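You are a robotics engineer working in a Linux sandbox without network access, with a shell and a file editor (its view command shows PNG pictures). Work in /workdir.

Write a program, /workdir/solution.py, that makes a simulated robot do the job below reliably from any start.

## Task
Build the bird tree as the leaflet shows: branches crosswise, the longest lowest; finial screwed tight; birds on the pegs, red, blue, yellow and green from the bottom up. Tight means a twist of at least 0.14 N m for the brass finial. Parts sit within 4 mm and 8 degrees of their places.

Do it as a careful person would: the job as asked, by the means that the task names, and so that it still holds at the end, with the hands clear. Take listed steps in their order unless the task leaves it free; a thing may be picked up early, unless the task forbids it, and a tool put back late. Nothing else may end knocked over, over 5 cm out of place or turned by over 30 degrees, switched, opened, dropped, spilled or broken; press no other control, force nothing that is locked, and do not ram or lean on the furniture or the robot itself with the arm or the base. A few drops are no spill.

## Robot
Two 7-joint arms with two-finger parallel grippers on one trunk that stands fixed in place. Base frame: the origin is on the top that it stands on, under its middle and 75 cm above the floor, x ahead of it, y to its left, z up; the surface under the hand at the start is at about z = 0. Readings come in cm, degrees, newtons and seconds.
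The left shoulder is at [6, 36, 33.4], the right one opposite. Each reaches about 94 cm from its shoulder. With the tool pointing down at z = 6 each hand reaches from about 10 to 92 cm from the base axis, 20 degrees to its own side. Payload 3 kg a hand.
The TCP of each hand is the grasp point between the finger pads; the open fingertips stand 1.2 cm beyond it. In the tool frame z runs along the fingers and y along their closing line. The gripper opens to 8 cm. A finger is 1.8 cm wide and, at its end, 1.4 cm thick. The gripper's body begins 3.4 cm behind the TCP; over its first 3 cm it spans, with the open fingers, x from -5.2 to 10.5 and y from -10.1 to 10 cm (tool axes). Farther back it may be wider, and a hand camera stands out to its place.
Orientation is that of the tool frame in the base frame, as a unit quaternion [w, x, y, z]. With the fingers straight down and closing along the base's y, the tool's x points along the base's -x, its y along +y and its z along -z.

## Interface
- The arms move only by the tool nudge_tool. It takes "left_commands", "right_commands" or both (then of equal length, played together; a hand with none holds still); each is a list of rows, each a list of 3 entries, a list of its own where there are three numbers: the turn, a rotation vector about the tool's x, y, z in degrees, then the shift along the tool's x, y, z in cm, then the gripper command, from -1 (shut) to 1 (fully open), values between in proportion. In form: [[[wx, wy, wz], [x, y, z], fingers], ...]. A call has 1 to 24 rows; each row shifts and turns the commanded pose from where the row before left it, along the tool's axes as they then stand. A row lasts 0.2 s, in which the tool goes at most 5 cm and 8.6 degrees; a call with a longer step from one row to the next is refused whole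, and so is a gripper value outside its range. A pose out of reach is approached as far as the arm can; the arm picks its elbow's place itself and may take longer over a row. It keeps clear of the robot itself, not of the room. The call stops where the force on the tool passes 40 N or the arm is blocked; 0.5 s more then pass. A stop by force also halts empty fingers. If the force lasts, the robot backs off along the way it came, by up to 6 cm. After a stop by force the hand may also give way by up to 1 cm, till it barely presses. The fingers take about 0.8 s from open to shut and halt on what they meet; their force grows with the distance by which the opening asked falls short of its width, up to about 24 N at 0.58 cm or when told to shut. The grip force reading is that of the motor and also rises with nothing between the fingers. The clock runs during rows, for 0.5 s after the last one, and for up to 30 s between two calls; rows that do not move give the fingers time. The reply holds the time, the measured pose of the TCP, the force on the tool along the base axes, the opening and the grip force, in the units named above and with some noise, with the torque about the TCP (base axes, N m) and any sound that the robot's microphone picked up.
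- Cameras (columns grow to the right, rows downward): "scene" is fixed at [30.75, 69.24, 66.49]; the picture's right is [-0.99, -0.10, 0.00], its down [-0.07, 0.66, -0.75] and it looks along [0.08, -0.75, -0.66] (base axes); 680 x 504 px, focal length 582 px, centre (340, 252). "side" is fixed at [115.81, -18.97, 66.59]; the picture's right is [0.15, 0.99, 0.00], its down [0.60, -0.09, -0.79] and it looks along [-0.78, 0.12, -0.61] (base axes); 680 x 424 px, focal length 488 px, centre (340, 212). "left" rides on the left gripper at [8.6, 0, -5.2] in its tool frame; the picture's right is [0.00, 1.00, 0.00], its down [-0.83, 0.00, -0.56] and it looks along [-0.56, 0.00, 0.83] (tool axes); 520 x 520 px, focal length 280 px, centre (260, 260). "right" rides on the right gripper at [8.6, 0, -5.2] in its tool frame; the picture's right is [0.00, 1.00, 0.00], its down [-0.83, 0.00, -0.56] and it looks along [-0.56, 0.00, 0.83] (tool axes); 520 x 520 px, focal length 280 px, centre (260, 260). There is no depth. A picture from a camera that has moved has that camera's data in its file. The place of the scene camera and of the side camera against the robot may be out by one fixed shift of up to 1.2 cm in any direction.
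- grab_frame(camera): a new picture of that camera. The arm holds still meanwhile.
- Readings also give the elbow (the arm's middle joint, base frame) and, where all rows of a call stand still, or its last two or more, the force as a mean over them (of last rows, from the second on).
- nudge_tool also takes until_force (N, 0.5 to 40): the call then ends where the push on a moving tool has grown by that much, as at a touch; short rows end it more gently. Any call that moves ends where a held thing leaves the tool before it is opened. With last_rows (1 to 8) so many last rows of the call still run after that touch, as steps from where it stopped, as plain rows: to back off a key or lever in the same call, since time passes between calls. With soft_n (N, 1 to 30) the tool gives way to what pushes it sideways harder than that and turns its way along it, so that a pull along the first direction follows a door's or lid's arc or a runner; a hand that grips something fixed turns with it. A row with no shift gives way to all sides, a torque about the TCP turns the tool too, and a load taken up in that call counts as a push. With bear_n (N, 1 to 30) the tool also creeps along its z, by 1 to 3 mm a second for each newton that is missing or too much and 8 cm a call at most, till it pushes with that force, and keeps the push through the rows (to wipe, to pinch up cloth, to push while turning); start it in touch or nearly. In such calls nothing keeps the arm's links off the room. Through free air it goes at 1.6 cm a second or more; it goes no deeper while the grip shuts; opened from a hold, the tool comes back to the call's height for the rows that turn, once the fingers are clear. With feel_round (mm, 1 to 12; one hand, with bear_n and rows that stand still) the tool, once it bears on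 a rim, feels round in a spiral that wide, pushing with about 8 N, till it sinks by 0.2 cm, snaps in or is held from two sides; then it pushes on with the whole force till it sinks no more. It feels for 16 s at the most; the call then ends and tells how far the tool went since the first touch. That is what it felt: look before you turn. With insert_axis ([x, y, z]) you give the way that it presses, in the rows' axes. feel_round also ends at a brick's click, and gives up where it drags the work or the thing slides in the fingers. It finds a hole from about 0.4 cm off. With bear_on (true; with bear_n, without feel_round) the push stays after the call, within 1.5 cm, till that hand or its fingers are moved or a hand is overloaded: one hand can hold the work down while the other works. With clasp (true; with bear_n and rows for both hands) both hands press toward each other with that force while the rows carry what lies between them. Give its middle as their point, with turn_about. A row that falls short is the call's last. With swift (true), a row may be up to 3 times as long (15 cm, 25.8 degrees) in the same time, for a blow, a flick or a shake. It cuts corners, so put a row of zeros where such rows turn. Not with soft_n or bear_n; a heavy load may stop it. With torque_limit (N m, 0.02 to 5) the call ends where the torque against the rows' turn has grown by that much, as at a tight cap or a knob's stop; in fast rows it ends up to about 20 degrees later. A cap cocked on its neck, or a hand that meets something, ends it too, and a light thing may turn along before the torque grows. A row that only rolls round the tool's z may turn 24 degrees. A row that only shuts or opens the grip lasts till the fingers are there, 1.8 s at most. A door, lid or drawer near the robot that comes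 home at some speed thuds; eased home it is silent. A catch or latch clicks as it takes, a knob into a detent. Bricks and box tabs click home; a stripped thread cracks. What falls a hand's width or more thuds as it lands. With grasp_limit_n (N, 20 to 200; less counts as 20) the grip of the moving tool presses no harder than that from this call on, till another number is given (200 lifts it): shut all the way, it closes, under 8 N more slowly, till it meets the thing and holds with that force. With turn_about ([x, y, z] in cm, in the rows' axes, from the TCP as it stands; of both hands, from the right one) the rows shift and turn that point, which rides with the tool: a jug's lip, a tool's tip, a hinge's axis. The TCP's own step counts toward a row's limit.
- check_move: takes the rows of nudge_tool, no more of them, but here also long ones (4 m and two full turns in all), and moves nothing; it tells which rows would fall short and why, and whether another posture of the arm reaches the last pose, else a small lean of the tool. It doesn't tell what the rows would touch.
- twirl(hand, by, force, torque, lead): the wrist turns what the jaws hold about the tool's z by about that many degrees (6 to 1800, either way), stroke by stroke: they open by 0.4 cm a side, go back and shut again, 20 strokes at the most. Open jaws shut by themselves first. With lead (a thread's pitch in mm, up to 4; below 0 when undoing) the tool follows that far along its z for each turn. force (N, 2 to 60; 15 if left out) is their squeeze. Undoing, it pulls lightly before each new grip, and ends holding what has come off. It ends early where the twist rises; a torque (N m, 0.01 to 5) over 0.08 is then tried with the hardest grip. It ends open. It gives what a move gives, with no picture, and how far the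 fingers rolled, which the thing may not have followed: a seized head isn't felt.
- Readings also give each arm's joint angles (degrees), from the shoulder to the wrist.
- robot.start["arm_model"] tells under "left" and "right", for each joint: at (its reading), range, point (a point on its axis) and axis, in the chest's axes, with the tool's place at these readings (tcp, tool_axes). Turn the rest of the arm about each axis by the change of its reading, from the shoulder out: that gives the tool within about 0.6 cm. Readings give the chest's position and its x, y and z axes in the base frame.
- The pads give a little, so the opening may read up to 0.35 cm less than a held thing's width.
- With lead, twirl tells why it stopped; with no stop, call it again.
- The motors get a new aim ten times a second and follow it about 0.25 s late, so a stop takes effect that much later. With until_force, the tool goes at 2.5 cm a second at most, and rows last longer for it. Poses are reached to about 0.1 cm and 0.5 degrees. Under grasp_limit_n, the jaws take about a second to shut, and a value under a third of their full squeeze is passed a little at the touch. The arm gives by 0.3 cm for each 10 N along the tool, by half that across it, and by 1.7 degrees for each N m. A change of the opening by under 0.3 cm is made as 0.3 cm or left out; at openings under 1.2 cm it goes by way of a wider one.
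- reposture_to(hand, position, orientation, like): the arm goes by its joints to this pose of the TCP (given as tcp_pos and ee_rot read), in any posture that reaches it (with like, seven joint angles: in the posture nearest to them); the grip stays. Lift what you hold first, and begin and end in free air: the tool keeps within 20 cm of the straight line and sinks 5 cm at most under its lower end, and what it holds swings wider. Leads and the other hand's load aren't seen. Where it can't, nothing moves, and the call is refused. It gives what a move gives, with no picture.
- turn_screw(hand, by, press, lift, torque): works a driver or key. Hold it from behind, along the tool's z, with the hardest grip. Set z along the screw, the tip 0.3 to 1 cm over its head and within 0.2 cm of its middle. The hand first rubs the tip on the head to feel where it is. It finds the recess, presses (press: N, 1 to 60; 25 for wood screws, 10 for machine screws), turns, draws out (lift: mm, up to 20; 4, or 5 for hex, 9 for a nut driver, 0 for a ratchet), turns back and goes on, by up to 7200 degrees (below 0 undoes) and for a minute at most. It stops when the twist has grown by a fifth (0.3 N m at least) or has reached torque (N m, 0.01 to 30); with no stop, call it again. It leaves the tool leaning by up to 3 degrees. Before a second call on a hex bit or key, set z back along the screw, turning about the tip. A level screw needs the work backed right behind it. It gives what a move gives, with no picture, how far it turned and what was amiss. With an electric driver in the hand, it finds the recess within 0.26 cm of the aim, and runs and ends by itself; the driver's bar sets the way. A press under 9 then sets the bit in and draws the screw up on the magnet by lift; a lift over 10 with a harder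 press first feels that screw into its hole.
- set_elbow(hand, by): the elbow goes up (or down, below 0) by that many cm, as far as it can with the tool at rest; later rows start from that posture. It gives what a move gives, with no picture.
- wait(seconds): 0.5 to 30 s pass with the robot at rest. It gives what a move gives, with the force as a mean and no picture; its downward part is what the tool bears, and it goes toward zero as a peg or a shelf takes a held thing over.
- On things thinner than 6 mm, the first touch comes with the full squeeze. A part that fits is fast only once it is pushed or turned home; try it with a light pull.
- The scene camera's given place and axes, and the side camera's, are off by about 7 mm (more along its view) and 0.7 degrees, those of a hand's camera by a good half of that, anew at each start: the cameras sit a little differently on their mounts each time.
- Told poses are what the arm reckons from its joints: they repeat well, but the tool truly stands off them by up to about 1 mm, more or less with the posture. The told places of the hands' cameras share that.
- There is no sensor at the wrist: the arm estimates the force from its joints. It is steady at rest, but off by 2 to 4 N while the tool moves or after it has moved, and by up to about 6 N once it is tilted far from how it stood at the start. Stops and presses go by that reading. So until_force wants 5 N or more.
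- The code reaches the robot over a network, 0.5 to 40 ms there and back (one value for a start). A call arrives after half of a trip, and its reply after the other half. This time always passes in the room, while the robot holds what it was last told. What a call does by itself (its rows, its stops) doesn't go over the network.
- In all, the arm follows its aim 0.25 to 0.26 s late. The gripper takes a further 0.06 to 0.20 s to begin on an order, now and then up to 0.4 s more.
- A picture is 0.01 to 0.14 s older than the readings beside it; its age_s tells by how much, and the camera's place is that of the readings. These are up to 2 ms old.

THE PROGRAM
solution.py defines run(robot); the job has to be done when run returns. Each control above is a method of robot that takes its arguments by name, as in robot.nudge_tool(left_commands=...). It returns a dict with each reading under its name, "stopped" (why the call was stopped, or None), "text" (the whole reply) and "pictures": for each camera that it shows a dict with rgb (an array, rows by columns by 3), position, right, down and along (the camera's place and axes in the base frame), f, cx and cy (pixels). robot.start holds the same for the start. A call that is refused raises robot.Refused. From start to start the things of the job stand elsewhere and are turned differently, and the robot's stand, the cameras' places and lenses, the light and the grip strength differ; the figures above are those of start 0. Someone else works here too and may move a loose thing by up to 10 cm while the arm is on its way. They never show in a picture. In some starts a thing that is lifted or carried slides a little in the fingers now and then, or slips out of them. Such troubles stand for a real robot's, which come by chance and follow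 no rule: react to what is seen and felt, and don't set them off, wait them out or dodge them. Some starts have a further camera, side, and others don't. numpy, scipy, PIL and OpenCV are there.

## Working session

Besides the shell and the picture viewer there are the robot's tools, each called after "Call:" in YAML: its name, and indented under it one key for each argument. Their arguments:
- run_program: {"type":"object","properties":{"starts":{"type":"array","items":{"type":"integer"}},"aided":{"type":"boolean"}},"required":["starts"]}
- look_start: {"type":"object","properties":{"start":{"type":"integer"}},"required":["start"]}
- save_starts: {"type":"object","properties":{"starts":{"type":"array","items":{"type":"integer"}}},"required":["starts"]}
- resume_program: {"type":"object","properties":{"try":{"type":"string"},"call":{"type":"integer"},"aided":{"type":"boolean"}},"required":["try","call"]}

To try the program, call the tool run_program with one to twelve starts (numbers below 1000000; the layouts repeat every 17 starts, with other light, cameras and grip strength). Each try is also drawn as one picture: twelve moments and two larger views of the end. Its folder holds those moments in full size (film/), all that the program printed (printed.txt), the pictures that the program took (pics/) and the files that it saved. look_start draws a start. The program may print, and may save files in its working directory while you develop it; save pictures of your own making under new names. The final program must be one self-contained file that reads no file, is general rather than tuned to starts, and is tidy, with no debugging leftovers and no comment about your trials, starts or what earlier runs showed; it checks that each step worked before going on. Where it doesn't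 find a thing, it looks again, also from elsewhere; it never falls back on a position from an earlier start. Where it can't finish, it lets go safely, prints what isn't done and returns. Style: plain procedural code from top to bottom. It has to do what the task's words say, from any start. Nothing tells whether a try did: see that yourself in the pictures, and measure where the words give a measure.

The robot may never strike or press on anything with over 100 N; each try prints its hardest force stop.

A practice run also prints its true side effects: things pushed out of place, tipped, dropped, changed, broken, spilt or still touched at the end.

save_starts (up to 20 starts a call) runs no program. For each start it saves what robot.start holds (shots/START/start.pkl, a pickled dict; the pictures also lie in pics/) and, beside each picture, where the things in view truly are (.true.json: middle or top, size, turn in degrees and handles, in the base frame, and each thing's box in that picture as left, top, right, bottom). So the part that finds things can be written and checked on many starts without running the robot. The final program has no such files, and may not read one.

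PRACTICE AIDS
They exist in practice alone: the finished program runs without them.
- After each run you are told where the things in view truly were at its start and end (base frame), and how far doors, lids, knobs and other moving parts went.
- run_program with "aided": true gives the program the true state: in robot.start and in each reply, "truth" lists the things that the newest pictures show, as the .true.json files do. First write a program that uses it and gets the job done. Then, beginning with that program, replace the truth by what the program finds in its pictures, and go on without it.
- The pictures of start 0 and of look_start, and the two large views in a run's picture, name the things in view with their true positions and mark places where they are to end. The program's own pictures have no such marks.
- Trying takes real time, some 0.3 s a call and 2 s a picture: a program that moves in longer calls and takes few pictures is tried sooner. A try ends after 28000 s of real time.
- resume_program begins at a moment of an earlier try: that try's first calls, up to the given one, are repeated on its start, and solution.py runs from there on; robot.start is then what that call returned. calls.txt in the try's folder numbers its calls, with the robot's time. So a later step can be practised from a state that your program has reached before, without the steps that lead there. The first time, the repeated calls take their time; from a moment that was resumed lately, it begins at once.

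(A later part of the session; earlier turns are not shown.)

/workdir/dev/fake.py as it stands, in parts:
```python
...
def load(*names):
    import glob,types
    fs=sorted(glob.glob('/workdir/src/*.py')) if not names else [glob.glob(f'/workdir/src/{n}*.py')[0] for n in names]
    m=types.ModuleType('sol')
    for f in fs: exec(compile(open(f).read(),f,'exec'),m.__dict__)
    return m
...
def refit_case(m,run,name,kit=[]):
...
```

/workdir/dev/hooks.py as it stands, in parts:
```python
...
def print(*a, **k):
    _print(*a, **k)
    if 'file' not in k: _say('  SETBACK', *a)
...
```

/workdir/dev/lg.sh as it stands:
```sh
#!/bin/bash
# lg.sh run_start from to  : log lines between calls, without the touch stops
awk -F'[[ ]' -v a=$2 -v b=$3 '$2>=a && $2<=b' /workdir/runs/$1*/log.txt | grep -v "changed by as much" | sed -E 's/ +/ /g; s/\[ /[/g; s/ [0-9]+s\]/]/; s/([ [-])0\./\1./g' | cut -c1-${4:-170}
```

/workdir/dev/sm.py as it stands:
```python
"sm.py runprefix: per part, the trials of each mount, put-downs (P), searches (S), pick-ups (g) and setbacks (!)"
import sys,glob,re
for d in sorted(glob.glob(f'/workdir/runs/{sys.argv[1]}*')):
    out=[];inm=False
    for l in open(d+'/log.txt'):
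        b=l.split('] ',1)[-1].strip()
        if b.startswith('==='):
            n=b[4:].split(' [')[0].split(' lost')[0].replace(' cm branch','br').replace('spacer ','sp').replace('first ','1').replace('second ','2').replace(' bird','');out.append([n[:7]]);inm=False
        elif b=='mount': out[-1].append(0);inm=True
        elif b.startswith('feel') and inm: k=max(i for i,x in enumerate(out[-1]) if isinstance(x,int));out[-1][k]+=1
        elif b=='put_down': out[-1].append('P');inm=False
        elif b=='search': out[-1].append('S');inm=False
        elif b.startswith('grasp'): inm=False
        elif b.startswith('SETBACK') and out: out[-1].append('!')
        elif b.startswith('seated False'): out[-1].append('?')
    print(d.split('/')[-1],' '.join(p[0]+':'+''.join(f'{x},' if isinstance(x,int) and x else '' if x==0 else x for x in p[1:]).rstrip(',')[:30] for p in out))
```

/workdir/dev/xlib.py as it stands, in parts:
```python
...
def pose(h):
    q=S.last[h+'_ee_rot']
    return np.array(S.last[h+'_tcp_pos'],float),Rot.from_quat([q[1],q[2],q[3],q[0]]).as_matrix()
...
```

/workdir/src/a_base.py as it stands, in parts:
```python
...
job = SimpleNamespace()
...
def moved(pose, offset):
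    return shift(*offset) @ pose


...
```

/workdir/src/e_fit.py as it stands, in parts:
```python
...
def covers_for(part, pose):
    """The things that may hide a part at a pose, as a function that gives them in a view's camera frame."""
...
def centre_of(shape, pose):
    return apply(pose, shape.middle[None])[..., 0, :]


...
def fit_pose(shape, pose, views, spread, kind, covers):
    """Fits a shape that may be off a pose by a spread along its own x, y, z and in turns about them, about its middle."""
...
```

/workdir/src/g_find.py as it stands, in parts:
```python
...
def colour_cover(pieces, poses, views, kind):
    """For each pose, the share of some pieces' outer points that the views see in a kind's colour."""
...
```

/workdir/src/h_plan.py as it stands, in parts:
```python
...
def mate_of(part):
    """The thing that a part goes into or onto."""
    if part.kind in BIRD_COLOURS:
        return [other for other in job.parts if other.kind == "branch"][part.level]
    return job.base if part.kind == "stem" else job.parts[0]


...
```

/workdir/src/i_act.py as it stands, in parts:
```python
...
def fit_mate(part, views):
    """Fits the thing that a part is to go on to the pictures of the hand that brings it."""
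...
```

Call:
run_program:
  starts: [22,25,26,28,29,30,32,33,34,35]

```text
start 22: the program ran to its end; ended at 1032 s after 625 calls; force stops 0; side effects: none; picture: runs/016_start22/film.png
truly, at the start (base frame, cm): square tree stem middle [41.7, -44.0, 2.5], turned -85.0 degrees; wooden spacer middle [67.5, -10.3, 1.6], turned 63.0 degrees; perching bird middle [43.0, 0.0, 3.1], turned -120.0 degrees; perching bird middle [37.1, 9.3, 1.9], turned -167.0 degrees; perching bird middle [49.1, 15.2, 3.1], turned -79.0 degrees; wooden spacer middle [65.2, 5.4, 2.8], turned 87.0 degrees; long branch middle [52.3, -41.5, 2.2], turned 90.0 degrees; perching bird middle [69.4, -0.7, 1.9], turned 116.0 degrees; longest branch middle [47.0, -47.0, 2.2], turned 90.0 degrees; wooden spacer middle [37.6, 18.1, 1.6], turned 111.0 degrees; perching bird middle [63.1, -1.9, 3.1], turned 158.0 degrees; perching bird middle [48.6, 25.9, 3.1], turned -47.0 degrees; perching bird middle [51.0, 9.8, 3.1], turned -84.0 degrees; wooden spacer middle [68.9, 12.4, 1.4], turned 94.0 degrees; shortest branch middle [69.0, -43.0, 1.0], turned 75.0 degrees; perching bird middle [57.2, 2.7, 3.1], turned 73.0 degrees
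truly, at the end (base frame, cm): square tree stem middle [52.5, -17.0, 11.8], turned -91.0 degrees; wooden spacer middle [52.6, -17.0, 18.1], turned 45.0 degrees; perching bird middle [52.1, -6.7, 10.0], turned 91.0 degrees; perching bird middle [52.1, -27.3, 10.0], turned 90.0 degrees; perching bird middle [43.2, -16.8, 14.2], turned 89.0 degrees; wooden spacer middle [52.4, -17.0, 9.8], turned 30.0 degrees; long branch middle [52.5, -17.0, 12.3], turned 179.0 degrees; perching bird middle [60.9, -17.3, 14.2], turned 89.0 degrees; longest branch middle [52.5, -17.0, 8.1], turned -90.0 degrees; wooden spacer middle [52.5, -16.9, 14.0], turned 82.0 degrees; perching bird middle [52.0, -23.3, 18.4], turned 89.0 degrees; perching bird middle [52.2, -10.6, 18.4], turned 90.0 degrees; perching bird middle [56.8, -17.0, 22.6], turned 90.0 degrees; wooden spacer middle [52.5, -17.0, 5.6], turned 157.0 degrees; shortest branch middle [52.5, -17.0, 20.7], turned -1.0 degrees; perching bird middle [47.3, -16.9, 22.6], turned 90.0 degrees
spacer 4: it lies otherwise than it did
The bird tree is built.

start 25: the program ran to its end; ended at 1097 s after 661 calls; force stops 0; side effects: none; picture: runs/016_start25/film.png
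truly, at the start (base frame, cm): square tree stem middle [41.7, -44.0, 2.5], turned -102.0 degrees; wooden spacer middle [65.2, -5.1, 2.8], turned -163.0 degrees; perching bird middle [67.4, -11.1, 1.9], turned 37.0 degrees; perching bird middle [36.5, 9.1, 1.9], turned 129.0 degrees; perching bird middle [52.3, 24.7, 3.1], turned -172.0 degrees; wooden spacer middle [65.8, 0.8, 2.8], turned -80.0 degrees; long branch middle [52.3, -41.5, 2.2], turned 90.0 degrees; perching bird middle [59.7, -1.7, 3.1], turned -102.0 degrees; longest branch middle [47.0, -47.0, 2.2], turned 90.0 degrees; wooden spacer middle [61.9, 15.0, 2.8], turned -156.0 degrees; perching bird middle [43.7, 3.3, 3.1], turned 41.0 degrees; perching bird middle [63.0, 22.2, 3.1], turned 112.0 degrees; perching bird middle [43.6, 9.6, 3.1], turned 79.0 degrees; wooden spacer middle [56.4, 18.7, 2.8], turned 86.0 degrees; shortest branch middle [65.8, -28.1, 2.2], turned 145.0 degrees; perching bird middle [57.1, 9.5, 3.1], turned -69.0 degrees
truly, at the end (base frame, cm): square tree stem middle [52.5, -17.0, 11.8], turned -90.0 degrees; wooden spacer middle [52.4, -16.9, 18.1], turned -132.0 degrees; perching bird middle [52.0, -27.3, 10.0], turned 90.0 degrees; perching bird middle [52.1, -6.6, 10.0], turned 90.0 degrees; perching bird middle [43.2, -17.1, 14.2], turned 92.0 degrees; wooden spacer middle [52.4, -17.0, 14.0], turned -99.0 degrees; long branch middle [52.4, -17.0, 12.3], turned -180.0 degrees; perching bird middle [60.8, -17.0, 14.2], turned 86.0 degrees; longest branch middle [52.5, -17.0, 8.1], turned -90.0 degrees; wooden spacer middle [52.4, -17.0, 9.8], turned -93.0 degrees; perching bird middle [52.0, -23.3, 18.4], turned 90.0 degrees; perching bird middle [52.0, -10.6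, 18.4], turned 89.0 degrees; perching bird middle [56.7, -17.0, 22.6], turned 92.0 degrees; wooden spacer middle [52.5, -16.9, 5.6], turned 47.0 degrees; shortest branch middle [52.4, -16.9, 20.7], turned -180.0 degrees; perching bird middle [47.2, -16.9, 22.6], turned 91.0 degrees
12 cm branch: it lies otherwise than it did
The bird tree is built.

start 26: the program ran to its end; ended at 1204 s after 698 calls; force stops 0; side effects: none; picture: runs/016_start26/film.png
truly, at the start (base frame, cm): square tree stem middle [41.7, -44.0, 2.5], turned -79.0 degrees; wooden spacer middle [69.6, -6.7, 1.4], turned -107.0 degrees; perching bird middle [43.6, -3.3, 3.1], turned 65.0 degrees; perching bird middle [50.2, 25.8, 3.1], turned -173.0 degrees; perching bird middle [42.7, 17.8, 3.1], turned -165.0 degrees; wooden spacer middle [68.4, 8.0, 1.4], turned -88.0 degrees; long branch middle [52.3, -41.5, 2.2], turned 90.0 degrees; perching bird middle [58.5, -0.9, 3.1], turned -171.0 degrees; longest branch middle [47.0, -47.0, 2.2], turned 90.0 degrees; wooden spacer middle [45.3, 25.0, 2.8], turned -21.0 degrees; perching bird middle [43.7, 3.3, 3.1], turned 41.0 degrees; perching bird middle [69.6, 22.3, 1.9], turned -170.0 degrees; perching bird middle [33.8, 9.7, 1.4], turned -86.0 degrees; wooden spacer middle [56.5, 17.0, 2.8], turned -168.0 degrees; shortest branch middle [62.0, -29.5, 2.2], turned -13.0 degrees; perching bird middle [67.8, -14.6, 1.9], turned 169.0 degrees
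truly, at the end (base frame, cm): square tree stem middle [52.5, -17.0, 11.8], turned -91.0 degrees; wooden spacer middle [52.5, -17.0, 5.6], turned 22.0 degrees; perching bird middle [52.4, -6.7, 10.0], turned 90.0 degrees; perching bird middle [52.0, -27.3, 10.0], turned 92.0 degrees; perching bird middle [43.4, -16.9, 14.2], turned 90.0 degrees; wooden spacer middle [52.6, -17.0, 9.8], turned -49.0 degrees; long branch middle [52.5, -17.0, 12.3], turned 179.0 degrees; perching bird middle [60.9, -17.1, 14.2], turned 89.0 degrees; longest branch middle [52.6, -17.0, 8.1], turned -91.0 degrees; wooden spacer middle [52.5, -17.0, 18.1], turned -117.0 degrees; perching bird middle [51.9, -23.4, 18.4], turned 91.0 degrees; perching bird middle [52.2, -10.7, 18.4], turned 90.0 degrees; perching bird middle [47.4, -16.9, 22.6], turned 88.0 degrees; wooden spacer middle [52.6, -17.0, 14.0], turned 100.0 degrees; shortest branch middle [52.6, -17.0, 20.7], turned -1.0 degrees; perching bird middle [57.0, -17.1, 22.6], turned 90.0 degrees
spacer 3: it lies otherwise than it did
second red bird: it cannot go on as it is held
second red bird: no free way for the left arm
second red bird: no free way for the left arm
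The bird tree is built.

start 28: the program ran to its end; ended at 1178 s after 736 calls; force stops 0; side effects: none; picture: runs/016_start28/film.png
truly, at the start (base frame, cm): square tree stem middle [41.7, -44.0, 2.5], turned -99.0 degrees; wooden spacer middle [67.7, 8.9, 1.4], turned -86.0 degrees; perching bird middle [43.6, -3.3, 3.1], turned 65.0 degrees; perching bird middle [51.6, 9.3, 3.1], turned 115.0 degrees; perching bird middle [65.8, 14.5, 3.1], turned -34.0 degrees; wooden spacer middle [36.2, 3.4, 2.0], turned 85.0 degrees; long branch middle [52.3, -41.5, 2.2], turned 90.0 degrees; perching bird middle [61.8, -6.7, 3.1], turned -5.0 degrees; longest branch middle [47.0, -47.0, 2.2], turned 90.0 degrees; wooden spacer middle [64.0, 23.3, 2.8], turned 151.0 degrees; perching bird middle [62.9, 1.4, 3.1], turned 24.0 degrees; perching bird middle [42.9, 25.6, 3.1], turned -69.0 degrees; perching bird middle [35.6, 12.4, 1.9], turned -84.0 degrees; wooden spacer middle [45.7, 19.2, 2.8], turned -6.0 degrees; shortest branch middle [33.9, -50.0, 1.0], turned 127.0 degrees; perching bird middle [52.0, 2.0, 3.1], turned 102.0 degrees
truly, at the end (base frame, cm): square tree stem middle [52.4, -17.0, 11.8], turned -91.0 degrees; wooden spacer middle [52.5, -17.0, 5.6], turned -95.0 degrees; perching bird middle [52.4, -6.7, 10.0], turned 90.0 degrees; perching bird middle [51.8, -27.3, 10.0], turned 90.0 degrees; perching bird middle [60.7, -17.4, 14.2], turned 90.0 degrees; wooden spacer middle [52.4, -17.0, 9.8], turned 36.0 degrees; long branch middle [52.4, -17.0, 12.3], turned 178.0 degrees; perching bird middle [43.1, -16.6, 14.2], turned 90.0 degrees; longest branch middle [52.5, -17.0, 8.1], turned -92.0 degrees; wooden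 spacer middle [52.4, -16.9, 14.0], turned 91.0 degrees; perching bird middle [51.8, -23.4, 18.4], turned 90.0 degrees; perching bird middle [52.2, -10.6, 18.4], turned 90.0 degrees; perching bird middle [47.1, -17.0, 22.6], turned 90.0 degrees; wooden spacer middle [52.3, -17.0, 18.1], turned -38.0 degrees; shortest branch middle [52.4, -17.0, 20.7], turned 179.0 degrees; perching bird middle [56.7, -17.1, 22.6], turned 89.0 degrees
23 cm branch: stopped (right hand): the held thing left the tool; the commanded pose is now the measured one
first blue bird: it is not seen in its place
Giving up: the first blue bird was not found.
Not done: first blue bird.

start 29: the program ran to its end; ended at 1128 s after 650 calls; force stops 0; side effects: none; picture: runs/016_start29/film.png
truly, at the start (base frame, cm): square tree stem middle [41.7, -44.0, 2.5], turned -66.0 degrees; wooden spacer middle [63.3, -12.4, 2.8], turned -69.0 degrees; perching bird middle [49.4, 5.5, 3.1], turned -24.0 degrees; perching bird middle [48.3, 26.5, 3.1], turned -54.0 degrees; perching bird middle [40.9, 23.3, 3.1], turned 91.0 degrees; wooden spacer middle [70.1, -10.0, 1.6], turned 131.0 degrees; long branch middle [52.3, -41.5, 2.2], turned 90.0 degrees; perching bird middle [67.7, 3.8, 1.9], turned -16.0 degrees; longest branch middle [47.0, -47.0, 2.2], turned 90.0 degrees; wooden spacer middle [57.4, 22.5, 2.8], turned -102.0 degrees; perching bird middle [70.3, -1.1, 1.1], turned -134.0 degrees; perching bird middle [40.9, 17.2, 3.1], turned -169.0 degrees; perching bird middle [39.4, 10.6, 3.1], turned -29.0 degrees; wooden spacer middle [68.3, 20.2, 1.6], turned -84.0 degrees; shortest branch middle [64.8, -44.4, 2.2], turned -109.0 degrees; perching bird middle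 [51.8, -3.1, 3.1], turned 29.0 degrees
truly, at the end (base frame, cm): square tree stem middle [52.5, -17.0, 11.8], turned 89.0 degrees; wooden spacer middle [52.4, -16.9, 18.1], turned -40.0 degrees; perching bird middle [51.7, -27.2, 10.0], turned 90.0 degrees; perching bird middle [52.4, -6.7, 10.0], turned 91.0 degrees; perching bird middle [60.8, -17.3, 14.2], turned 91.0 degrees; wooden spacer middle [52.5, -17.0, 14.0], turned 139.0 degrees; long branch middle [52.5, -17.0, 12.3], turned 178.0 degrees; perching bird middle [43.2, -16.7, 14.2], turned 91.0 degrees; longest branch middle [52.5, -17.0, 8.1], turned 88.0 degrees; wooden spacer middle [52.5, -17.1, 5.6], turned -48.0 degrees; perching bird middle [51.8, -23.3, 18.4], turned 89.0 degrees; perching bird middle [52.3, -10.7, 18.4], turned 89.0 degrees; perching bird middle [56.8, -17.0, 22.6], turned 90.0 degrees; wooden spacer middle [52.4, -17.1, 9.8], turned 179.0 degrees; shortest branch middle [52.4, -17.0, 20.7], turned 179.0 degrees; perching bird middle [47.2, -16.9, 22.6], turned 91.0 degrees
stem: a move was refused: it found no way there; nothing moved
23 cm branch: it lies otherwise than it did
first blue bird: the jaws did not close on it as they should
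first blue bird: it lies otherwise than it did
first yellow bird: it is out of the right arm's reach
first yellow bird: it is out of the right arm's reach
The bird tree is built.

start 30: the program ran to its end; ended at 1222 s after 739 calls; force stops 0; side effects: none; picture: runs/016_start30/film.png
truly, at the start (base frame, cm): square tree stem middle [53.5, -29.9, 2.5], turned -48.0 degrees; wooden spacer middle [36.8, 26.0, 1.6], turned -114.0 degrees; perching bird middle [34.0, 11.2, 3.1], turned -126.0 degrees; perching bird middle [24.0, 14.1, 3.1], turned 35.0 degrees; perching bird middle [12.3, 22.5, 3.1], turned -37.0 degrees; wooden spacer middle [47.0, 15.3, 1.4], turned 133.0 degrees; long branch middle [47.7, -15.6, 2.2], turned -133.0 degrees; perching bird middle [28.9, 7.6, 3.1], turned 146.0 degrees; longest branch middle [59.4, -28.3, 2.2], turned 135.0 degrees; wooden spacer middle [25.0, 20.1, 2.8], turned 29.0 degrees; perching bird middle [40.7, 20.0, 1.9], turned 18.0 degrees; perching bird middle [16.6, 17.4, 3.1], turned -155.0 degrees; perching bird middle [17.0, 9.3, 3.1], turned 124.0 degrees; wooden spacer middle [26.0, 36.3, 1.6], turned -34.0 degrees; shortest branch middle [66.4, -5.2, 1.8], turned 83.0 degrees; perching bird middle [19.3, -4.4, 1.4], turned -43.0 degrees
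truly, at the end (base frame, cm): square tree stem middle [42.1, -3.1, 11.8], turned 134.0 degrees; wooden spacer middle [42.1, -3.1, 14.0], turned -133.0 degrees; perching bird middle [34.8, 4.0, 10.0], turned 134.0 degrees; perching bird middle [48.8, -11.0, 10.0], turned 135.0 degrees; perching bird middle [48.3, 2.5, 14.2], turned 134.0 degrees; wooden spacer middle [42.1, -3.2, 5.6], turned 118.0 degrees; long branch middle [42.1, -3.1, 12.3], turned -138.0 degrees; perching bird middle [35.3, -9.3, 14.2], turned 135.0 degrees; longest branch middle [42.1, -3.2, 8.1], turned 133.0 degrees; wooden spacer middle [42.1, -3.1, 18.1], turned -15.0 degrees; perching bird middle [37.3, 1.2, 18.4], turned 135.0 degrees; perching bird middle [46.1, -8.0, 18.4], turned 135.0 degrees; perching bird middle [45.2, -0.1, 22.6], turned 135.0 degrees; wooden spacer middle [42.1, -3.2, 9.8], turned -20.0 degrees; shortest branch middle [42.1, -3.1, 20.7], turned 44.0 degrees; perching bird middle [38.4, -6.7, 22.6], turned 132.0 degrees
23 cm branch: it lies otherwise than it did
20 cm branch: it lies otherwise than it did
15 cm branch: stopped in row 4 (right hand): the held thing left the tool; the commanded pose is now the measured one
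first red bird: it cannot go on as it is held
second red bird: it cannot go on as it is held
first blue bird: no free way for the right arm
first blue bird: no free way for the right arm
The bird tree is built.

start 32: the program ran to its end; ended at 1051 s after 616 calls; force stops 0; side effects: none; picture: runs/016_start32/film.png
truly, at the start (base frame, cm): square tree stem middle [41.7, -44.0, 2.5], turned -95.0 degrees; wooden spacer middle [65.6, -1.9, 2.8], turned -38.0 degrees; perching bird middle [67.7, -9.5, 1.9], turned -170.0 degrees; perching bird middle [33.2, 7.5, 1.9], turned -106.0 degrees; perching bird middle [58.9, 11.4, 3.1], turned 39.0 degrees; wooden spacer middle [41.9, 2.7, 2.8], turned -133.0 degrees; long branch middle [52.3, -41.5, 2.2], turned 90.0 degrees; perching bird middle [65.6, 8.0, 3.1], turned 172.0 degrees; longest branch middle [47.0, -47.0, 2.2], turned 90.0 degrees; wooden spacer middle [35.9, 12.6, 1.4], turned 92.0 degrees; perching bird middle [47.3, 3.1, 3.1], turned -177.0 degrees; perching bird middle [49.5, 23.5, 3.1], turned -137.0 degrees; perching bird middle [46.9, 9.8, 3.1], turned 51.0 degrees; wooden spacer middle [65.0, 18.9, 2.8], turned 89.0 degrees; shortest branch middle [68.0, -27.4, 1.5], turned -100.0 degrees; perching bird middle [61.8, -10.7, 3.1], turned 153.0 degrees
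truly, at the end (base frame, cm): square tree stem middle [52.5, -17.0, 11.8], turned -91.0 degrees; wooden spacer middle [52.5, -17.0, 14.0], turned -41.0 degrees; perching bird middle [52.3, -6.7, 10.0], turned 89.0 degrees; perching bird middle [51.9, -27.2, 10.0], turned 89.0 degrees; perching bird middle [43.3, -16.6, 14.2], turned 90.0 degrees; wooden spacer middle [52.5, -16.9, 18.1], turned -137.0 degrees; long branch middle [52.5, -17.0, 12.3], turned -2.0 degrees; perching bird middle [60.9, -17.3, 14.2], turned 91.0 degrees; longest branch middle [52.5, -17.0, 8.1], turned -91.0 degrees; wooden spacer middle [52.5, -17.0, 5.6], turned 6.0 degrees; perching bird middle [52.0, -23.3, 18.4], turned 89.0 degrees; perching bird middle [52.3, -10.5, 18.4], turned 88.0 degrees; perching bird middle [47.4, -16.8, 22.6], turned 90.0 degrees; wooden spacer middle [52.5, -17.0, 9.8], turned 85.0 degrees; shortest branch middle [52.6, -16.9, 20.7], turned 179.0 degrees; perching bird middle [57.0, -17.0, 22.6], turned 90.0 degrees
The bird tree is built.

start 33: the program ran to its end; ended at 1180 s after 677 calls; force stops 0; side effects: none; picture: runs/016_start33/film.png
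truly, at the start (base frame, cm): square tree stem middle [41.7, -44.0, 2.5], turned -82.0 degrees; wooden spacer middle [40.1, -1.7, 2.8], turned -174.0 degrees; perching bird middle [70.4, -13.2, 1.4], turned 63.0 degrees; perching bird middle [33.4, 13.5, 1.9], turned 133.0 degrees; perching bird middle [67.6, 13.5, 1.9], turned 159.0 degrees; wooden spacer middle [62.5, 3.8, 2.8], turned -179.0 degrees; long branch middle [52.3, -41.5, 2.2], turned 90.0 degrees; perching bird middle [58.4, -1.6, 3.1], turned -95.0 degrees; longest branch middle [47.0, -47.0, 2.2], turned 90.0 degrees; wooden spacer middle [59.0, 23.8, 2.8], turned -23.0 degrees; perching bird middle [67.7, 0.2, 1.9], turned 41.0 degrees; perching bird middle [70.1, 24.8, 1.7], turned 91.0 degrees; perching bird middle [35.2, 8.1, 1.9], turned -65.0 degrees; wooden spacer middle [48.9, 20.2, 2.8], turned 85.0 degrees; shortest branch middle [70.2, -44.0, 1.0], turned 74.0 degrees; perching bird middle [56.6, 3.2, 3.1], turned 172.0 degrees
truly, at the end (base frame, cm): square tree stem middle [52.5, -17.0, 11.8], turned -91.0 degrees; wooden spacer middle [52.5, -17.0, 18.1], turned -176.0 degrees; perching bird middle [52.3, -6.8, 10.0], turned 90.0 degrees; perching bird middle [51.9, -27.3, 10.0], turned 90.0 degrees; perching bird middle [43.3, -16.9, 14.2], turned 90.0 degrees; wooden spacer middle [52.5, -17.0, 14.0], turned -179.0 degrees; long branch middle [52.5, -17.0, 12.3], turned 179.0 degrees; perching bird middle [60.8, -17.1, 14.2], turned 90.0 degrees; longest branch middle [52.5, -17.0, 8.1], turned -91.0 degrees; wooden spacer middle [52.5, -17.0, 9.8], turned -121.0 degrees; perching bird middle [52.0, -23.3, 18.4], turned 88.0 degrees; perching bird middle [52.2, -10.6,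 18.4], turned 90.0 degrees; perching bird middle [47.3, -16.9, 22.6], turned 91.0 degrees; wooden spacer middle [52.6, -17.0, 5.6], turned 8.0 degrees; shortest branch middle [52.5, -17.0, 20.7], turned -1.0 degrees; perching bird middle [56.9, -17.0, 22.6], turned 90.0 degrees
first yellow bird: it lies otherwise than it did
second yellow bird: the jaws did not close on it as they should
second yellow bird: the jaws did not close on it as they should
The bird tree is built.

start 34: the program ran to its end; ended at 1069 s after 637 calls; force stops 0; side effects: none; picture: runs/016_start34/film.png
truly, at the start (base frame, cm): square tree stem middle [53.5, -29.9, 2.5], turned -32.0 degrees; wooden spacer middle [48.6, 14.7, 1.4], turned -45.0 degrees; perching bird middle [26.1, 0.2, 3.1], turned 110.0 degrees; perching bird middle [22.8, 14.8, 3.1], turned 160.0 degrees; perching bird middle [9.6, 15.9, 3.1], turned 112.0 degrees; wooden spacer middle [33.2, 20.4, 2.8], turned -52.0 degrees; long branch middle [59.3, -20.7, 2.2], turned 135.0 degrees; perching bird middle [24.4, 5.9, 3.1], turned 134.0 degrees; longest branch middle [59.4, -28.3, 2.2], turned 135.0 degrees; wooden spacer middle [18.2, 25.0, 2.8], turned 161.0 degrees; perching bird middle [33.9, 12.1, 3.1], turned 51.0 degrees; perching bird middle [5.7, 11.4, 1.9], turned -58.0 degrees; perching bird middle [17.0, 9.3, 3.1], turned 124.0 degrees; wooden spacer middle [25.4, 31.3, 2.8], turned 140.0 degrees; shortest branch middle [58.2, 2.7, 1.0], turned 128.0 degrees; perching bird middle [31.8, 6.1, 3.1], turned 74.0 degrees
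truly, at the end (base frame, cm): square tree stem middle [42.1, -3.2, 11.8], turned 135.0 degrees; wooden spacer middle [42.1, -3.2, 5.6], turned -158.0 degrees; perching bird middle [34.6, 3.9, 10.0], turned 135.0 degrees; perching bird middle [48.9, -10.9, 10.0], turned 135.0 degrees; perching bird middle [48.0, 2.6, 14.2], turned 136.0 degrees; wooden spacer middle [42.1, -3.2, 9.8], turned -5.0 degrees; long branch middle [42.0, -3.2, 12.3], turned -136.0 degrees; perching bird middle [35.4, -9.6, 14.2], turned 135.0 degrees; longest branch middle [42.0, -3.2, 8.1], turned 134.0 degrees; wooden spacer middle [42.0, -3.2, 18.1], turned 56.0 degrees; perching bird middle [37.3, 1.0, 18.4], turned 134.0 degrees; perching bird middle [46.2, -8.1, 18.4], turned 134.0 degrees; perching bird middle [45.1, -0.2, 22.6], turned 135.0 degrees; wooden spacer middle [42.0, -3.2, 14.0], turned -176.0 degrees; shortest branch middle [42.0, -3.2, 20.7], turned -135.0 degrees; perching bird middle [38.3, -7.0, 22.6], turned 135.0 degrees
first green bird: no free way for the left arm
The bird tree is built.

start 35: the program ran to its end; ended at 1077 s after 620 calls; force stops 0; side effects: none; picture: runs/016_start35/film.png
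truly, at the start (base frame, cm): square tree stem middle [41.7, -44.0, 2.5], turned -103.0 degrees; wooden spacer middle [68.6, 2.6, 1.4], turned -96.0 degrees; perching bird middle [43.0, -0.5, 3.1], turned -18.0 degrees; perching bird middle [49.2, 9.9, 3.1], turned 157.0 degrees; perching bird middle [58.6, 17.4, 3.1], turned 49.0 degrees; wooden spacer middle [58.4, 1.5, 2.8], turned -32.0 degrees; long branch middle [52.3, -41.5, 2.2], turned 90.0 degrees; perching bird middle [65.8, -1.8, 3.1], turned -89.0 degrees; longest branch middle [47.0, -47.0, 2.2], turned 90.0 degrees; wooden spacer middle [69.7, 18.1, 1.4], turned 90.0 degrees; perching bird middle [57.8, 7.7, 3.1], turned -150.0 degrees; perching bird middle [47.6, 24.8, 3.1], turned 45.0 degrees; perching bird middle [35.7, 20.1, 1.9], turned -60.0 degrees; wooden spacer middle [52.7, 19.2, 2.8], turned 35.0 degrees; shortest branch middle [63.6, -34.7, 2.2], turned 90.0 degrees; perching bird middle [69.3, -7.6, 1.9], turned -180.0 degrees
truly, at the end (base frame, cm): square tree stem middle [52.5, -17.0, 11.8], turned -90.0 degrees; wooden spacer middle [52.5, -17.0, 9.8], turned -42.0 degrees; perching bird middle [52.1, -27.3, 10.0], turned 90.0 degrees; perching bird middle [52.0, -6.7, 10.0], turned 91.0 degrees; perching bird middle [60.9, -16.9, 14.2], turned 91.0 degrees; wooden spacer middle [52.4, -17.1, 18.1], turned -55.0 degrees; long branch middle [52.5, -17.0, 12.3], turned -180.0 degrees; perching bird middle [43.3, -17.0, 14.2], turned 89.0 degrees; longest branch middle [52.5, -17.0, 8.1], turned -90.0 degrees; wooden spacer middle [52.5, -17.0, 5.6], turned -173.0 degrees; perching bird middle [52.0, -10.7, 18.4], turned 89.0 degrees; perching bird middle [52.1, -23.5, 18.4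], turned 90.0 degrees; perching bird middle [47.3, -17.0, 22.6], turned 90.0 degrees; wooden spacer middle [52.5, -17.1, 14.0], turned 4.0 degrees; shortest branch middle [52.5, -17.1, 20.7], turned 180.0 degrees; perching bird middle [56.8, -17.1, 22.6], turned 91.0 degrees
The bird tree is built.
```

```bash
cd /workdir/dev; python sm.py 016; grep -h END ../runs/016*/log.txt | cut -c1-80; grep -h REFUSED ../runs/016*/log.txt | cut -c1-220; grep -n "first blue" ../runs/016_start28/log.txt | cut -c1-120
```

```text
016_start22 stem:8 sp1:2 23br:2 sp2:2 20br:2 sp3:2 15br:2 sp4:!2 12br:2 finial:1 1red:1 2red:1 1blue:1 2blue:1 1yellow:1 2yellow:1 1green:1 2green:1 look ov:!
016_start25 stem:2 sp1:2 23br:2 sp2:2 20br:2 sp3:2 15br:2 sp4:2 12br:!2 finial:P1 1red:1 2red:P1 1blue:3 2blue:P1 1yellow:1 2yellow:1 1green:1 2green:1 look ov:!
016_start26 stem:6 sp1:2 23br:2 sp2:2 20br:2 sp3:!2 15br:2 sp4:2 12br:2 finial:2 1red:1 2red:!P!!P1 1blue:1 2blue:1 1yellow:1 2yellow:1 1green:P1 2green:P1 look ov:!
016_start28 stem:2 sp1:2 23br:!S2 sp2:2 20br:2 sp3:2 15br:2 sp4:2 12br:2 finial:P1 1red:1 2red:1 1blue:1 2blue:1 1yellow:1 2yellow:1 1green:1 2green:1 look ov:?! 1blue:S!!
016_start29 stem:!2 sp1:2 23br:!2 sp2:2 20br:2 sp3:2 15br:2 sp4:2 12br:2 finial:1 1red:1 2red:1 1blue:!!P1 2blue:1 1yellow:!!P1 2yellow:1 1green:1 2green:1 look ov:!
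016_start30 stem:2 sp1:3 23br:!2 sp2:2 20br:!2 sp3:2 15br:!S2 sp4:2 12br:2 finial:P1 1red:!P1 2red:!P1 1blue:!!P1 2blue:1 1yellow:1 2yellow:1 1green:P1 2green:1 look ov:!
016_start32 stem:2 sp1:2 23br:2 sp2:2 20br:2 sp3:2 15br:2 sp4:2 12br:2 finial:2 1red:1 2red:P1 1blue:1 2blue:1 1yellow:1 2yellow:1 1green:1 2green:1 look ov:!
016_start33 stem:4 sp1:2 23br:2 sp2:2 20br:2 sp3:2 15br:2 sp4:2 12br:2 finial:1 1red:1 2red:1 1blue:1 2blue:P1 1yellow:P!1 2yellow:P!!1 1green:1 2green:1 look ov:!
016_start34 stem:6 sp1:2 23br:2 sp2:2 20br:2 sp3:2 15br:2 sp4:2 12br:2 finial:1 1red:1 2red:1 1blue:1 2blue:1 1yellow:P1 2yellow:1 1green:!1 2green:1 look ov:!
016_start35 stem:3 sp1:2 23br:2 sp2:2 20br:2 sp3:2 15br:2 sp4:2 12br:2 finial:P2 1red:1 2red:1 1blue:1 2blue:1 1yellow:1 2yellow:1 1green:1 2green:1 look ov:!
[625 1032s] END real 1841 cpu 136 MB 414 []
[661 1097s] END real 1998 cpu 158 MB 414 []
[698 1204s] END real 2159 cpu 174 MB 414 []
[736 1178s] END real 2089 cpu 160 MB 414 ['first blue bird']
[649 1128s] END real 2123 cpu 167 MB 414 []
[737 1222s] END real 2177 cpu 190 MB 414 []
[616 1052s] END real 1968 cpu 141 MB 414 []
[677 1180s] END real 2138 cpu 161 MB 414 []
[635 1069s] END real 1983 cpu 141 MB 414 []
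[620 1077s] END real 1996 cpu 145 MB 414 []
[70 110s]    REFUSED reposture_to it found no way there; nothing moved right [ 47.  37.  -4.  90. -50. 115. -41.] from [  8.  11. -18. 157. -23.  20. 101.]
[694 1176s]    REFUSED reposture_to it found no way there; nothing moved right [ 72.  27.   5.  94. -40. 107. -37.] from [20. 19.  8. 99. 34. 90. 49.]
[734 1216s]    REFUSED reposture_to it found no way there; nothing moved right [ 72.  27.   5.  94. -40. 107. -37.] from [20. 19.  8. 99. 34. 91. 49.]
[593 1021s]    REFUSED reposture_to it found no way there; nothing moved right [ 72.  27.   5.  94. -40. 107. -37.] from [19. 18.  8. 99. 34. 90. 49.]
[632 1063s]    REFUSED reposture_to it found no way there; nothing moved right [ 72.  27.   5.  94. -40. 107. -37.] from [20. 18.  8. 99. 34. 90. 49.]
234:[438 789s] === first blue bird [9.29 9.86 1.2 ] lean 0 real 1592
236:[444 796s]   refit first blue bird q0.76/0.76 moved [-0.03  0.01  0.  ] rot 0 
337:[629 1048s]   SETBACK first blue bird: it is not seen in its place
348:[651 1072s] === first blue bird lost real 1995
350:[664 1089s]   find [('first blue bird', 'no')] [0.0, 0.0] [3s]
351:[690 1121s]   find [('first blue bird', 'no')] [] [0s]
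352:[735 1174s]   find [('first blue bird', 'no')] [0.0, 0.0, 0.0, 0.0] [0s]
353:[735 1174s]   SETBACK Giving up: the first blue bird was not found.
354:[736 1178s]   SETBACK Not done: first blue bird.
355:[736 1178s] END real 2089 cpu 160 MB 414 ['first blue bird']
```

```bash
cd /workdir/dev; for r in 17 19 20 21 24 27; do echo "== $r"; awk '/=== .*branch/{n=$4} /=== (spacer|finial|stem)/{n=""} /seated True/{if(n!="") print n, $NF} /=== first red/{exit}' ../runs/015_start$r/log.txt | tr '\n' ';'; echo; awk '/=== first red/{f=1} f&&/=== /{n=$5} f&&/ mate /{if(n!=o)print n,$NF; o=n}' ../runs/015_start$r/log.txt | tr '\n' ';'; echo; done
```

```text
== 17
23 h134/134.0;20 h-135/-135.0;15 -0.09];12 h-135/-135.0;
red h134/134.0;blue h-136/-136.0;yellow ];green h-136/-136.0;over h135/135.0;
== 19
23 h-90/-90.0;20 h-180/-179.0;15 1.42];12 h-1/179.0;
red h-91/-91.0;blue h179/179.0;yellow -0.62];green h-1/179.0;over h-90/-91.0;
== 20
23 h-90/-90.0;20 h0/0.0;15 -0.36];12 h180/0.0;
red h-92/-92.0;blue h-1/-1.0;yellow -0.95];green h178/-1.0;over h-91/-91.0;
== 21
23 h-89/-89.0;20 h-179/-179.0;15 0.41];12 h179/-1.0;
red h-90/-90.0;blue h179/179.0;yellow -1.92];green h178/-2.0;over h-90/-90.0;
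== 24
23 h-89/-89.0;20 h1/1.0;15 0.35];12 h179/-1.0;
red h-91/-91.0;blue h-1/-1.0;yellow -0.77];green h180/0.0;over h-91/-91.0;
== 27
23 h-90/-90.0;20 h-180/-180.0;15 0.38];12 h179/-1.0;
red h-90/-90.0;blue h179/179.0;yellow -0.98];green h178/-1.0;over h-90/-91.0;
```

```bash
cd /workdir/dev; ./lg.sh 016_start28 438 460 150 | grep -v "grasp\|mount"; ./lg.sh 016_start28 612 632 150; cat ov.py; python ov.py 016_start28 618 630
```

```text
[438] mate q0.59 d[-.05 .19 .21] r[.02 -1.98 -.11] 
[438] seated True q0.61 d[-. -.14 -.04] r[.69 .43 .66] 
[438] === first blue bird [9.29 9.86 1.2 ] lean 0 real 1592
[444] refit first blue bird q0.76/0.76 moved [-.03 .01 . ] rot 0 
[446] feel (9.3 10.0 3.0 h-126 t-15 r0) short .00 off [.06 -.01 .01] F [.3, .9, .9] w4.53
[449] in hand q0.76 w2.57 d[-.02 .03 -.02] r[.72 -.11 -.36] 
[449] seat (-9.0 .1 14.2 h-31 t-15 r1) drop .0
[455] in hand q0.77 w2.57 d[-.01 . . ] r[.01 .01 .39] 
[455] mate q0.66 d[-.04 -.03 -.13] r[.07 .07 -1.57] 
[455] seat (-9.0 .3 14.1 h-30 t-15 r1) drop .0
[459] feel (-9.0 .3 14.1 h-30 t-15 r1) short .00 off [-.05 .08 .03] F [1.5, .1, -.3] w2.57
[460] in hand q0.76 w2.57 d[.02 -. -. ] r[.03 .23 .03] 
[460] sag .04
[612] mate q0.53 d[.1 -.04 .01] r[.05 -5.17 -.12] 
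[612] seated True q0.58 d[-.21 -. .06] r[.38 -.62 .24] 
[612] === look over
[617] mate q0.64 d[-.05 .13 -.3 ] r[.23 .02 -.12] 
[617] seated True q0.69 d[.12 .01 .26] r[-.64 -1.06 .5 ] 
[622] mate q0.70 d[.06 -.09 .19] r[-.23 .28 .23] 
[622] seated True q0.59 d[.03 -.12 -.13] r[.22 -.56 1.16] 
[628] mate q0.54 d[-.05 .01 .07] r[-.15 .84 -.23] 
[628] seated False q0.52 d[.1 -.01 .02] r[.18 -.42 .67] 
[629] SETBACK first blue bird: it is not seen in its place
import sys,glob,numpy as np,cv2
# ov.py run from to [pattern]
run,a,b=sys.argv[1],int(sys.argv[2]),int(sys.argv[3]);pat=sys.argv[4] if len(sys.argv)>4 else ''
T=[]
for f in sorted(glob.glob(f'/workdir/runs/{run}*/ov/*{pat}*.jpg')):
    n=f.split('/')[-1][:-4]
    if a<=int(n[:4])<=b:
        im=cv2.imread(f)
        for k in range(im.shape[1]//260):
            t=im[:,260*k:260*k+260].copy();cv2.putText(t,n,(3,14),0,.45,(0,255,0),1);T.append(t)
T=T[:30];c=6
while len(T)%c: T.append(T[0]*0)
cv2.imwrite('/workdir/dev/o.png',np.vstack([np.hstack(T[i:i+c]) for i in range(0,len(T),c)]))
```

View /workdir/dev/o.png

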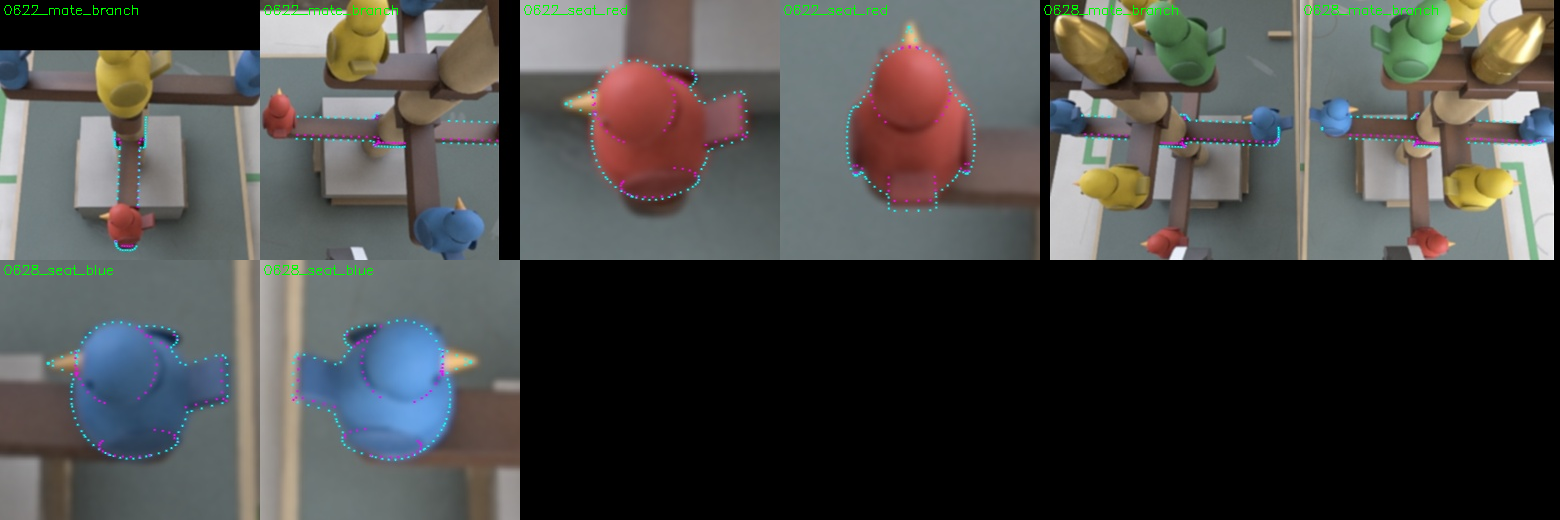

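```bash
cd /workdir/dev; cat > d10.py <<'EOF'
from fake import *
import os
m=load();R={}
for run in sys.argv[1:]:
  for f in sorted(glob.glob(f'/workdir/runs/{run}/fits/*_seat.pkl')):
    p,V,D=refit_case(m,run,os.path.basename(f)[:-4]);m.job.ground=[]
    m.fit_mate(p,V);mate=m.mate_of(p);seat=mate.pose@np.linalg.inv(mate.seat)@p.seat
    spread=(0.15,0.15,0.25,2,2,0 if p.kind in m.ROUND_KINDS else 4)
    row=[]
    # true seat, then wrong hypotheses: the part 1 cm higher, and 3.5 cm higher
    for up in (0,-.8,4.2):
        s=m.moved(seat,(0,0,up));P,q=m.fit_pose(p.shape,s,V,spread,p.kind,m.covers_for(p,s))
        off=np.linalg.norm(m.centre_of(p.shape,P)-m.centre_of(p.shape,s))
        row+=[q,m.colour_cover(p.shape.pieces[:2],P[None],V,p.kind)[0],off]
    R.setdefault(p.kind,[]).append(row)
for k,v in R.items():
    v=np.array(v);f=lambda c,ps:'/'.join(f'{x:.2f}' for x in np.percentile(v[:,c],ps))
    print(f'{k:7}{len(v):3} q',f(0,[0,10,50]),'col',f(1,[0,10,50]),'off',f(2,[50,90,100]),'| proud: q',f(3,[50,100]),'off',f(5,[0,10,50]),'| absent: q',f(6,[50,100]),'col',f(7,[50,100]))
EOF
(OMP_NUM_THREADS=1 python d10.py 016_start22 016_start25 016_start26 016_start28 016_start29 > a.txt 2>&1 & OMP_NUM_THREADS=1 python d10.py 016_start30 016_start32 016_start33 016_start34 016_start35 > b.txt 2>&1; wait); cat a.txt b.txt
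```

```text
stem     5 q 0.53/0.56/0.59 col 0.36/0.36/0.42 off 0.07/0.08/0.08 | proud: q 0.49/0.59 off 0.05/0.05/0.07 | absent: q 0.68/0.69 col 0.53/0.62
spacer  20 q 0.68/0.70/0.79 col 0.76/0.76/0.86 off 0.07/0.14/0.18 | proud: q 0.79/0.83 off 0.27/0.73/0.80 | absent: q 0.17/0.21 col 0.38/0.57
branch  20 q 0.64/0.67/0.71 col 0.80/0.83/0.88 off 0.06/0.10/0.17 | proud: q 0.71/0.76 off 0.52/0.72/0.80 | absent: q 0.19/0.24 col 0.28/0.37
finial   5 q 0.63/0.64/0.66 col 0.87/0.89/0.91 off 0.15/0.18/0.19 | proud: q 0.67/0.76 off 0.64/0.70/0.81 | absent: q 0.10/0.11 col 0.04/0.04
red     20 q 0.60/0.61/0.69 col 0.92/0.92/0.97 off 0.14/0.19/0.26 | proud: q 0.69/0.74 off 0.65/0.69/0.78 | absent: q 0.16/0.21 col 0.14/0.20
blue    20 q 0.52/0.66/0.72 col 0.96/0.96/0.98 off 0.15/0.27/0.34 | proud: q 0.71/0.76 off 0.51/0.78/0.81 | absent: q 0.16/0.18 col 0.12/0.22
yellow  20 q 0.67/0.67/0.73 col 0.96/0.98/0.98 off 0.11/0.24/0.25 | proud: q 0.72/0.79 off 0.32/0.74/0.85 | absent: q 0.18/0.23 col 0.14/0.20
green   20 q 0.59/0.63/0.69 col 0.90/0.90/0.98 off 0.16/0.20/0.35 | proud: q 0.69/0.78 off 0.63/0.72/0.79 | absent: q 0.17/0.24 col 0.13/0.27
stem     5 q 0.58/0.58/0.63 col 0.36/0.36/0.36 off 0.09/0.11/0.11 | proud: q 0.48/0.53 off 0.05/0.06/0.15 | absent: q 0.70/0.73 col 0.62/0.89
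spacer  20 q 0.67/0.69/0.80 col 0.76/0.85/0.93 off 0.08/0.14/0.17 | proud: q 0.80/0.86 off 0.26/0.77/0.79 | absent: q 0.17/0.26 col 0.52/0.67
branch  20 q 0.66/0.68/0.74 col 0.83/0.83/0.88 off 0.07/0.09/0.11 | proud: q 0.74/0.78 off 0.69/0.74/0.82 | absent: q 0.20/0.25 col 0.29/0.44
finial   5 q 0.60/0.60/0.71 col 0.87/0.87/0.91 off 0.12/0.14/0.14 | proud: q 0.71/0.74 off 0.44/0.56/0.75 | absent: q 0.13/0.16 col 0.04/0.09
red     20 q 0.63/0.68/0.72 col 0.90/0.92/0.95 off 0.14/0.18/0.22 | proud: q 0.72/0.76 off 0.67/0.72/0.82 | absent: q 0.17/0.21 col 0.18/0.22
blue    20 q 0.63/0.69/0.75 col 0.94/0.96/0.98 off 0.16/0.21/0.22 | proud: q 0.75/0.78 off 0.71/0.80/0.86 | absent: q 0.17/0.20 col 0.14/0.20
yellow  20 q 0.66/0.67/0.74 col 0.94/0.96/0.98 off 0.12/0.23/0.26 | proud: q 0.74/0.78 off 0.80/0.81/0.87 | absent: q 0.17/0.23 col 0.16/0.24
green   20 q 0.61/0.64/0.72 col 0.92/0.94/0.98 off 0.15/0.18/0.25 | proud: q 0.72/0.77 off 0.55/0.73/0.79 | absent: q 0.17/0.23 col 0.10/0.27
```

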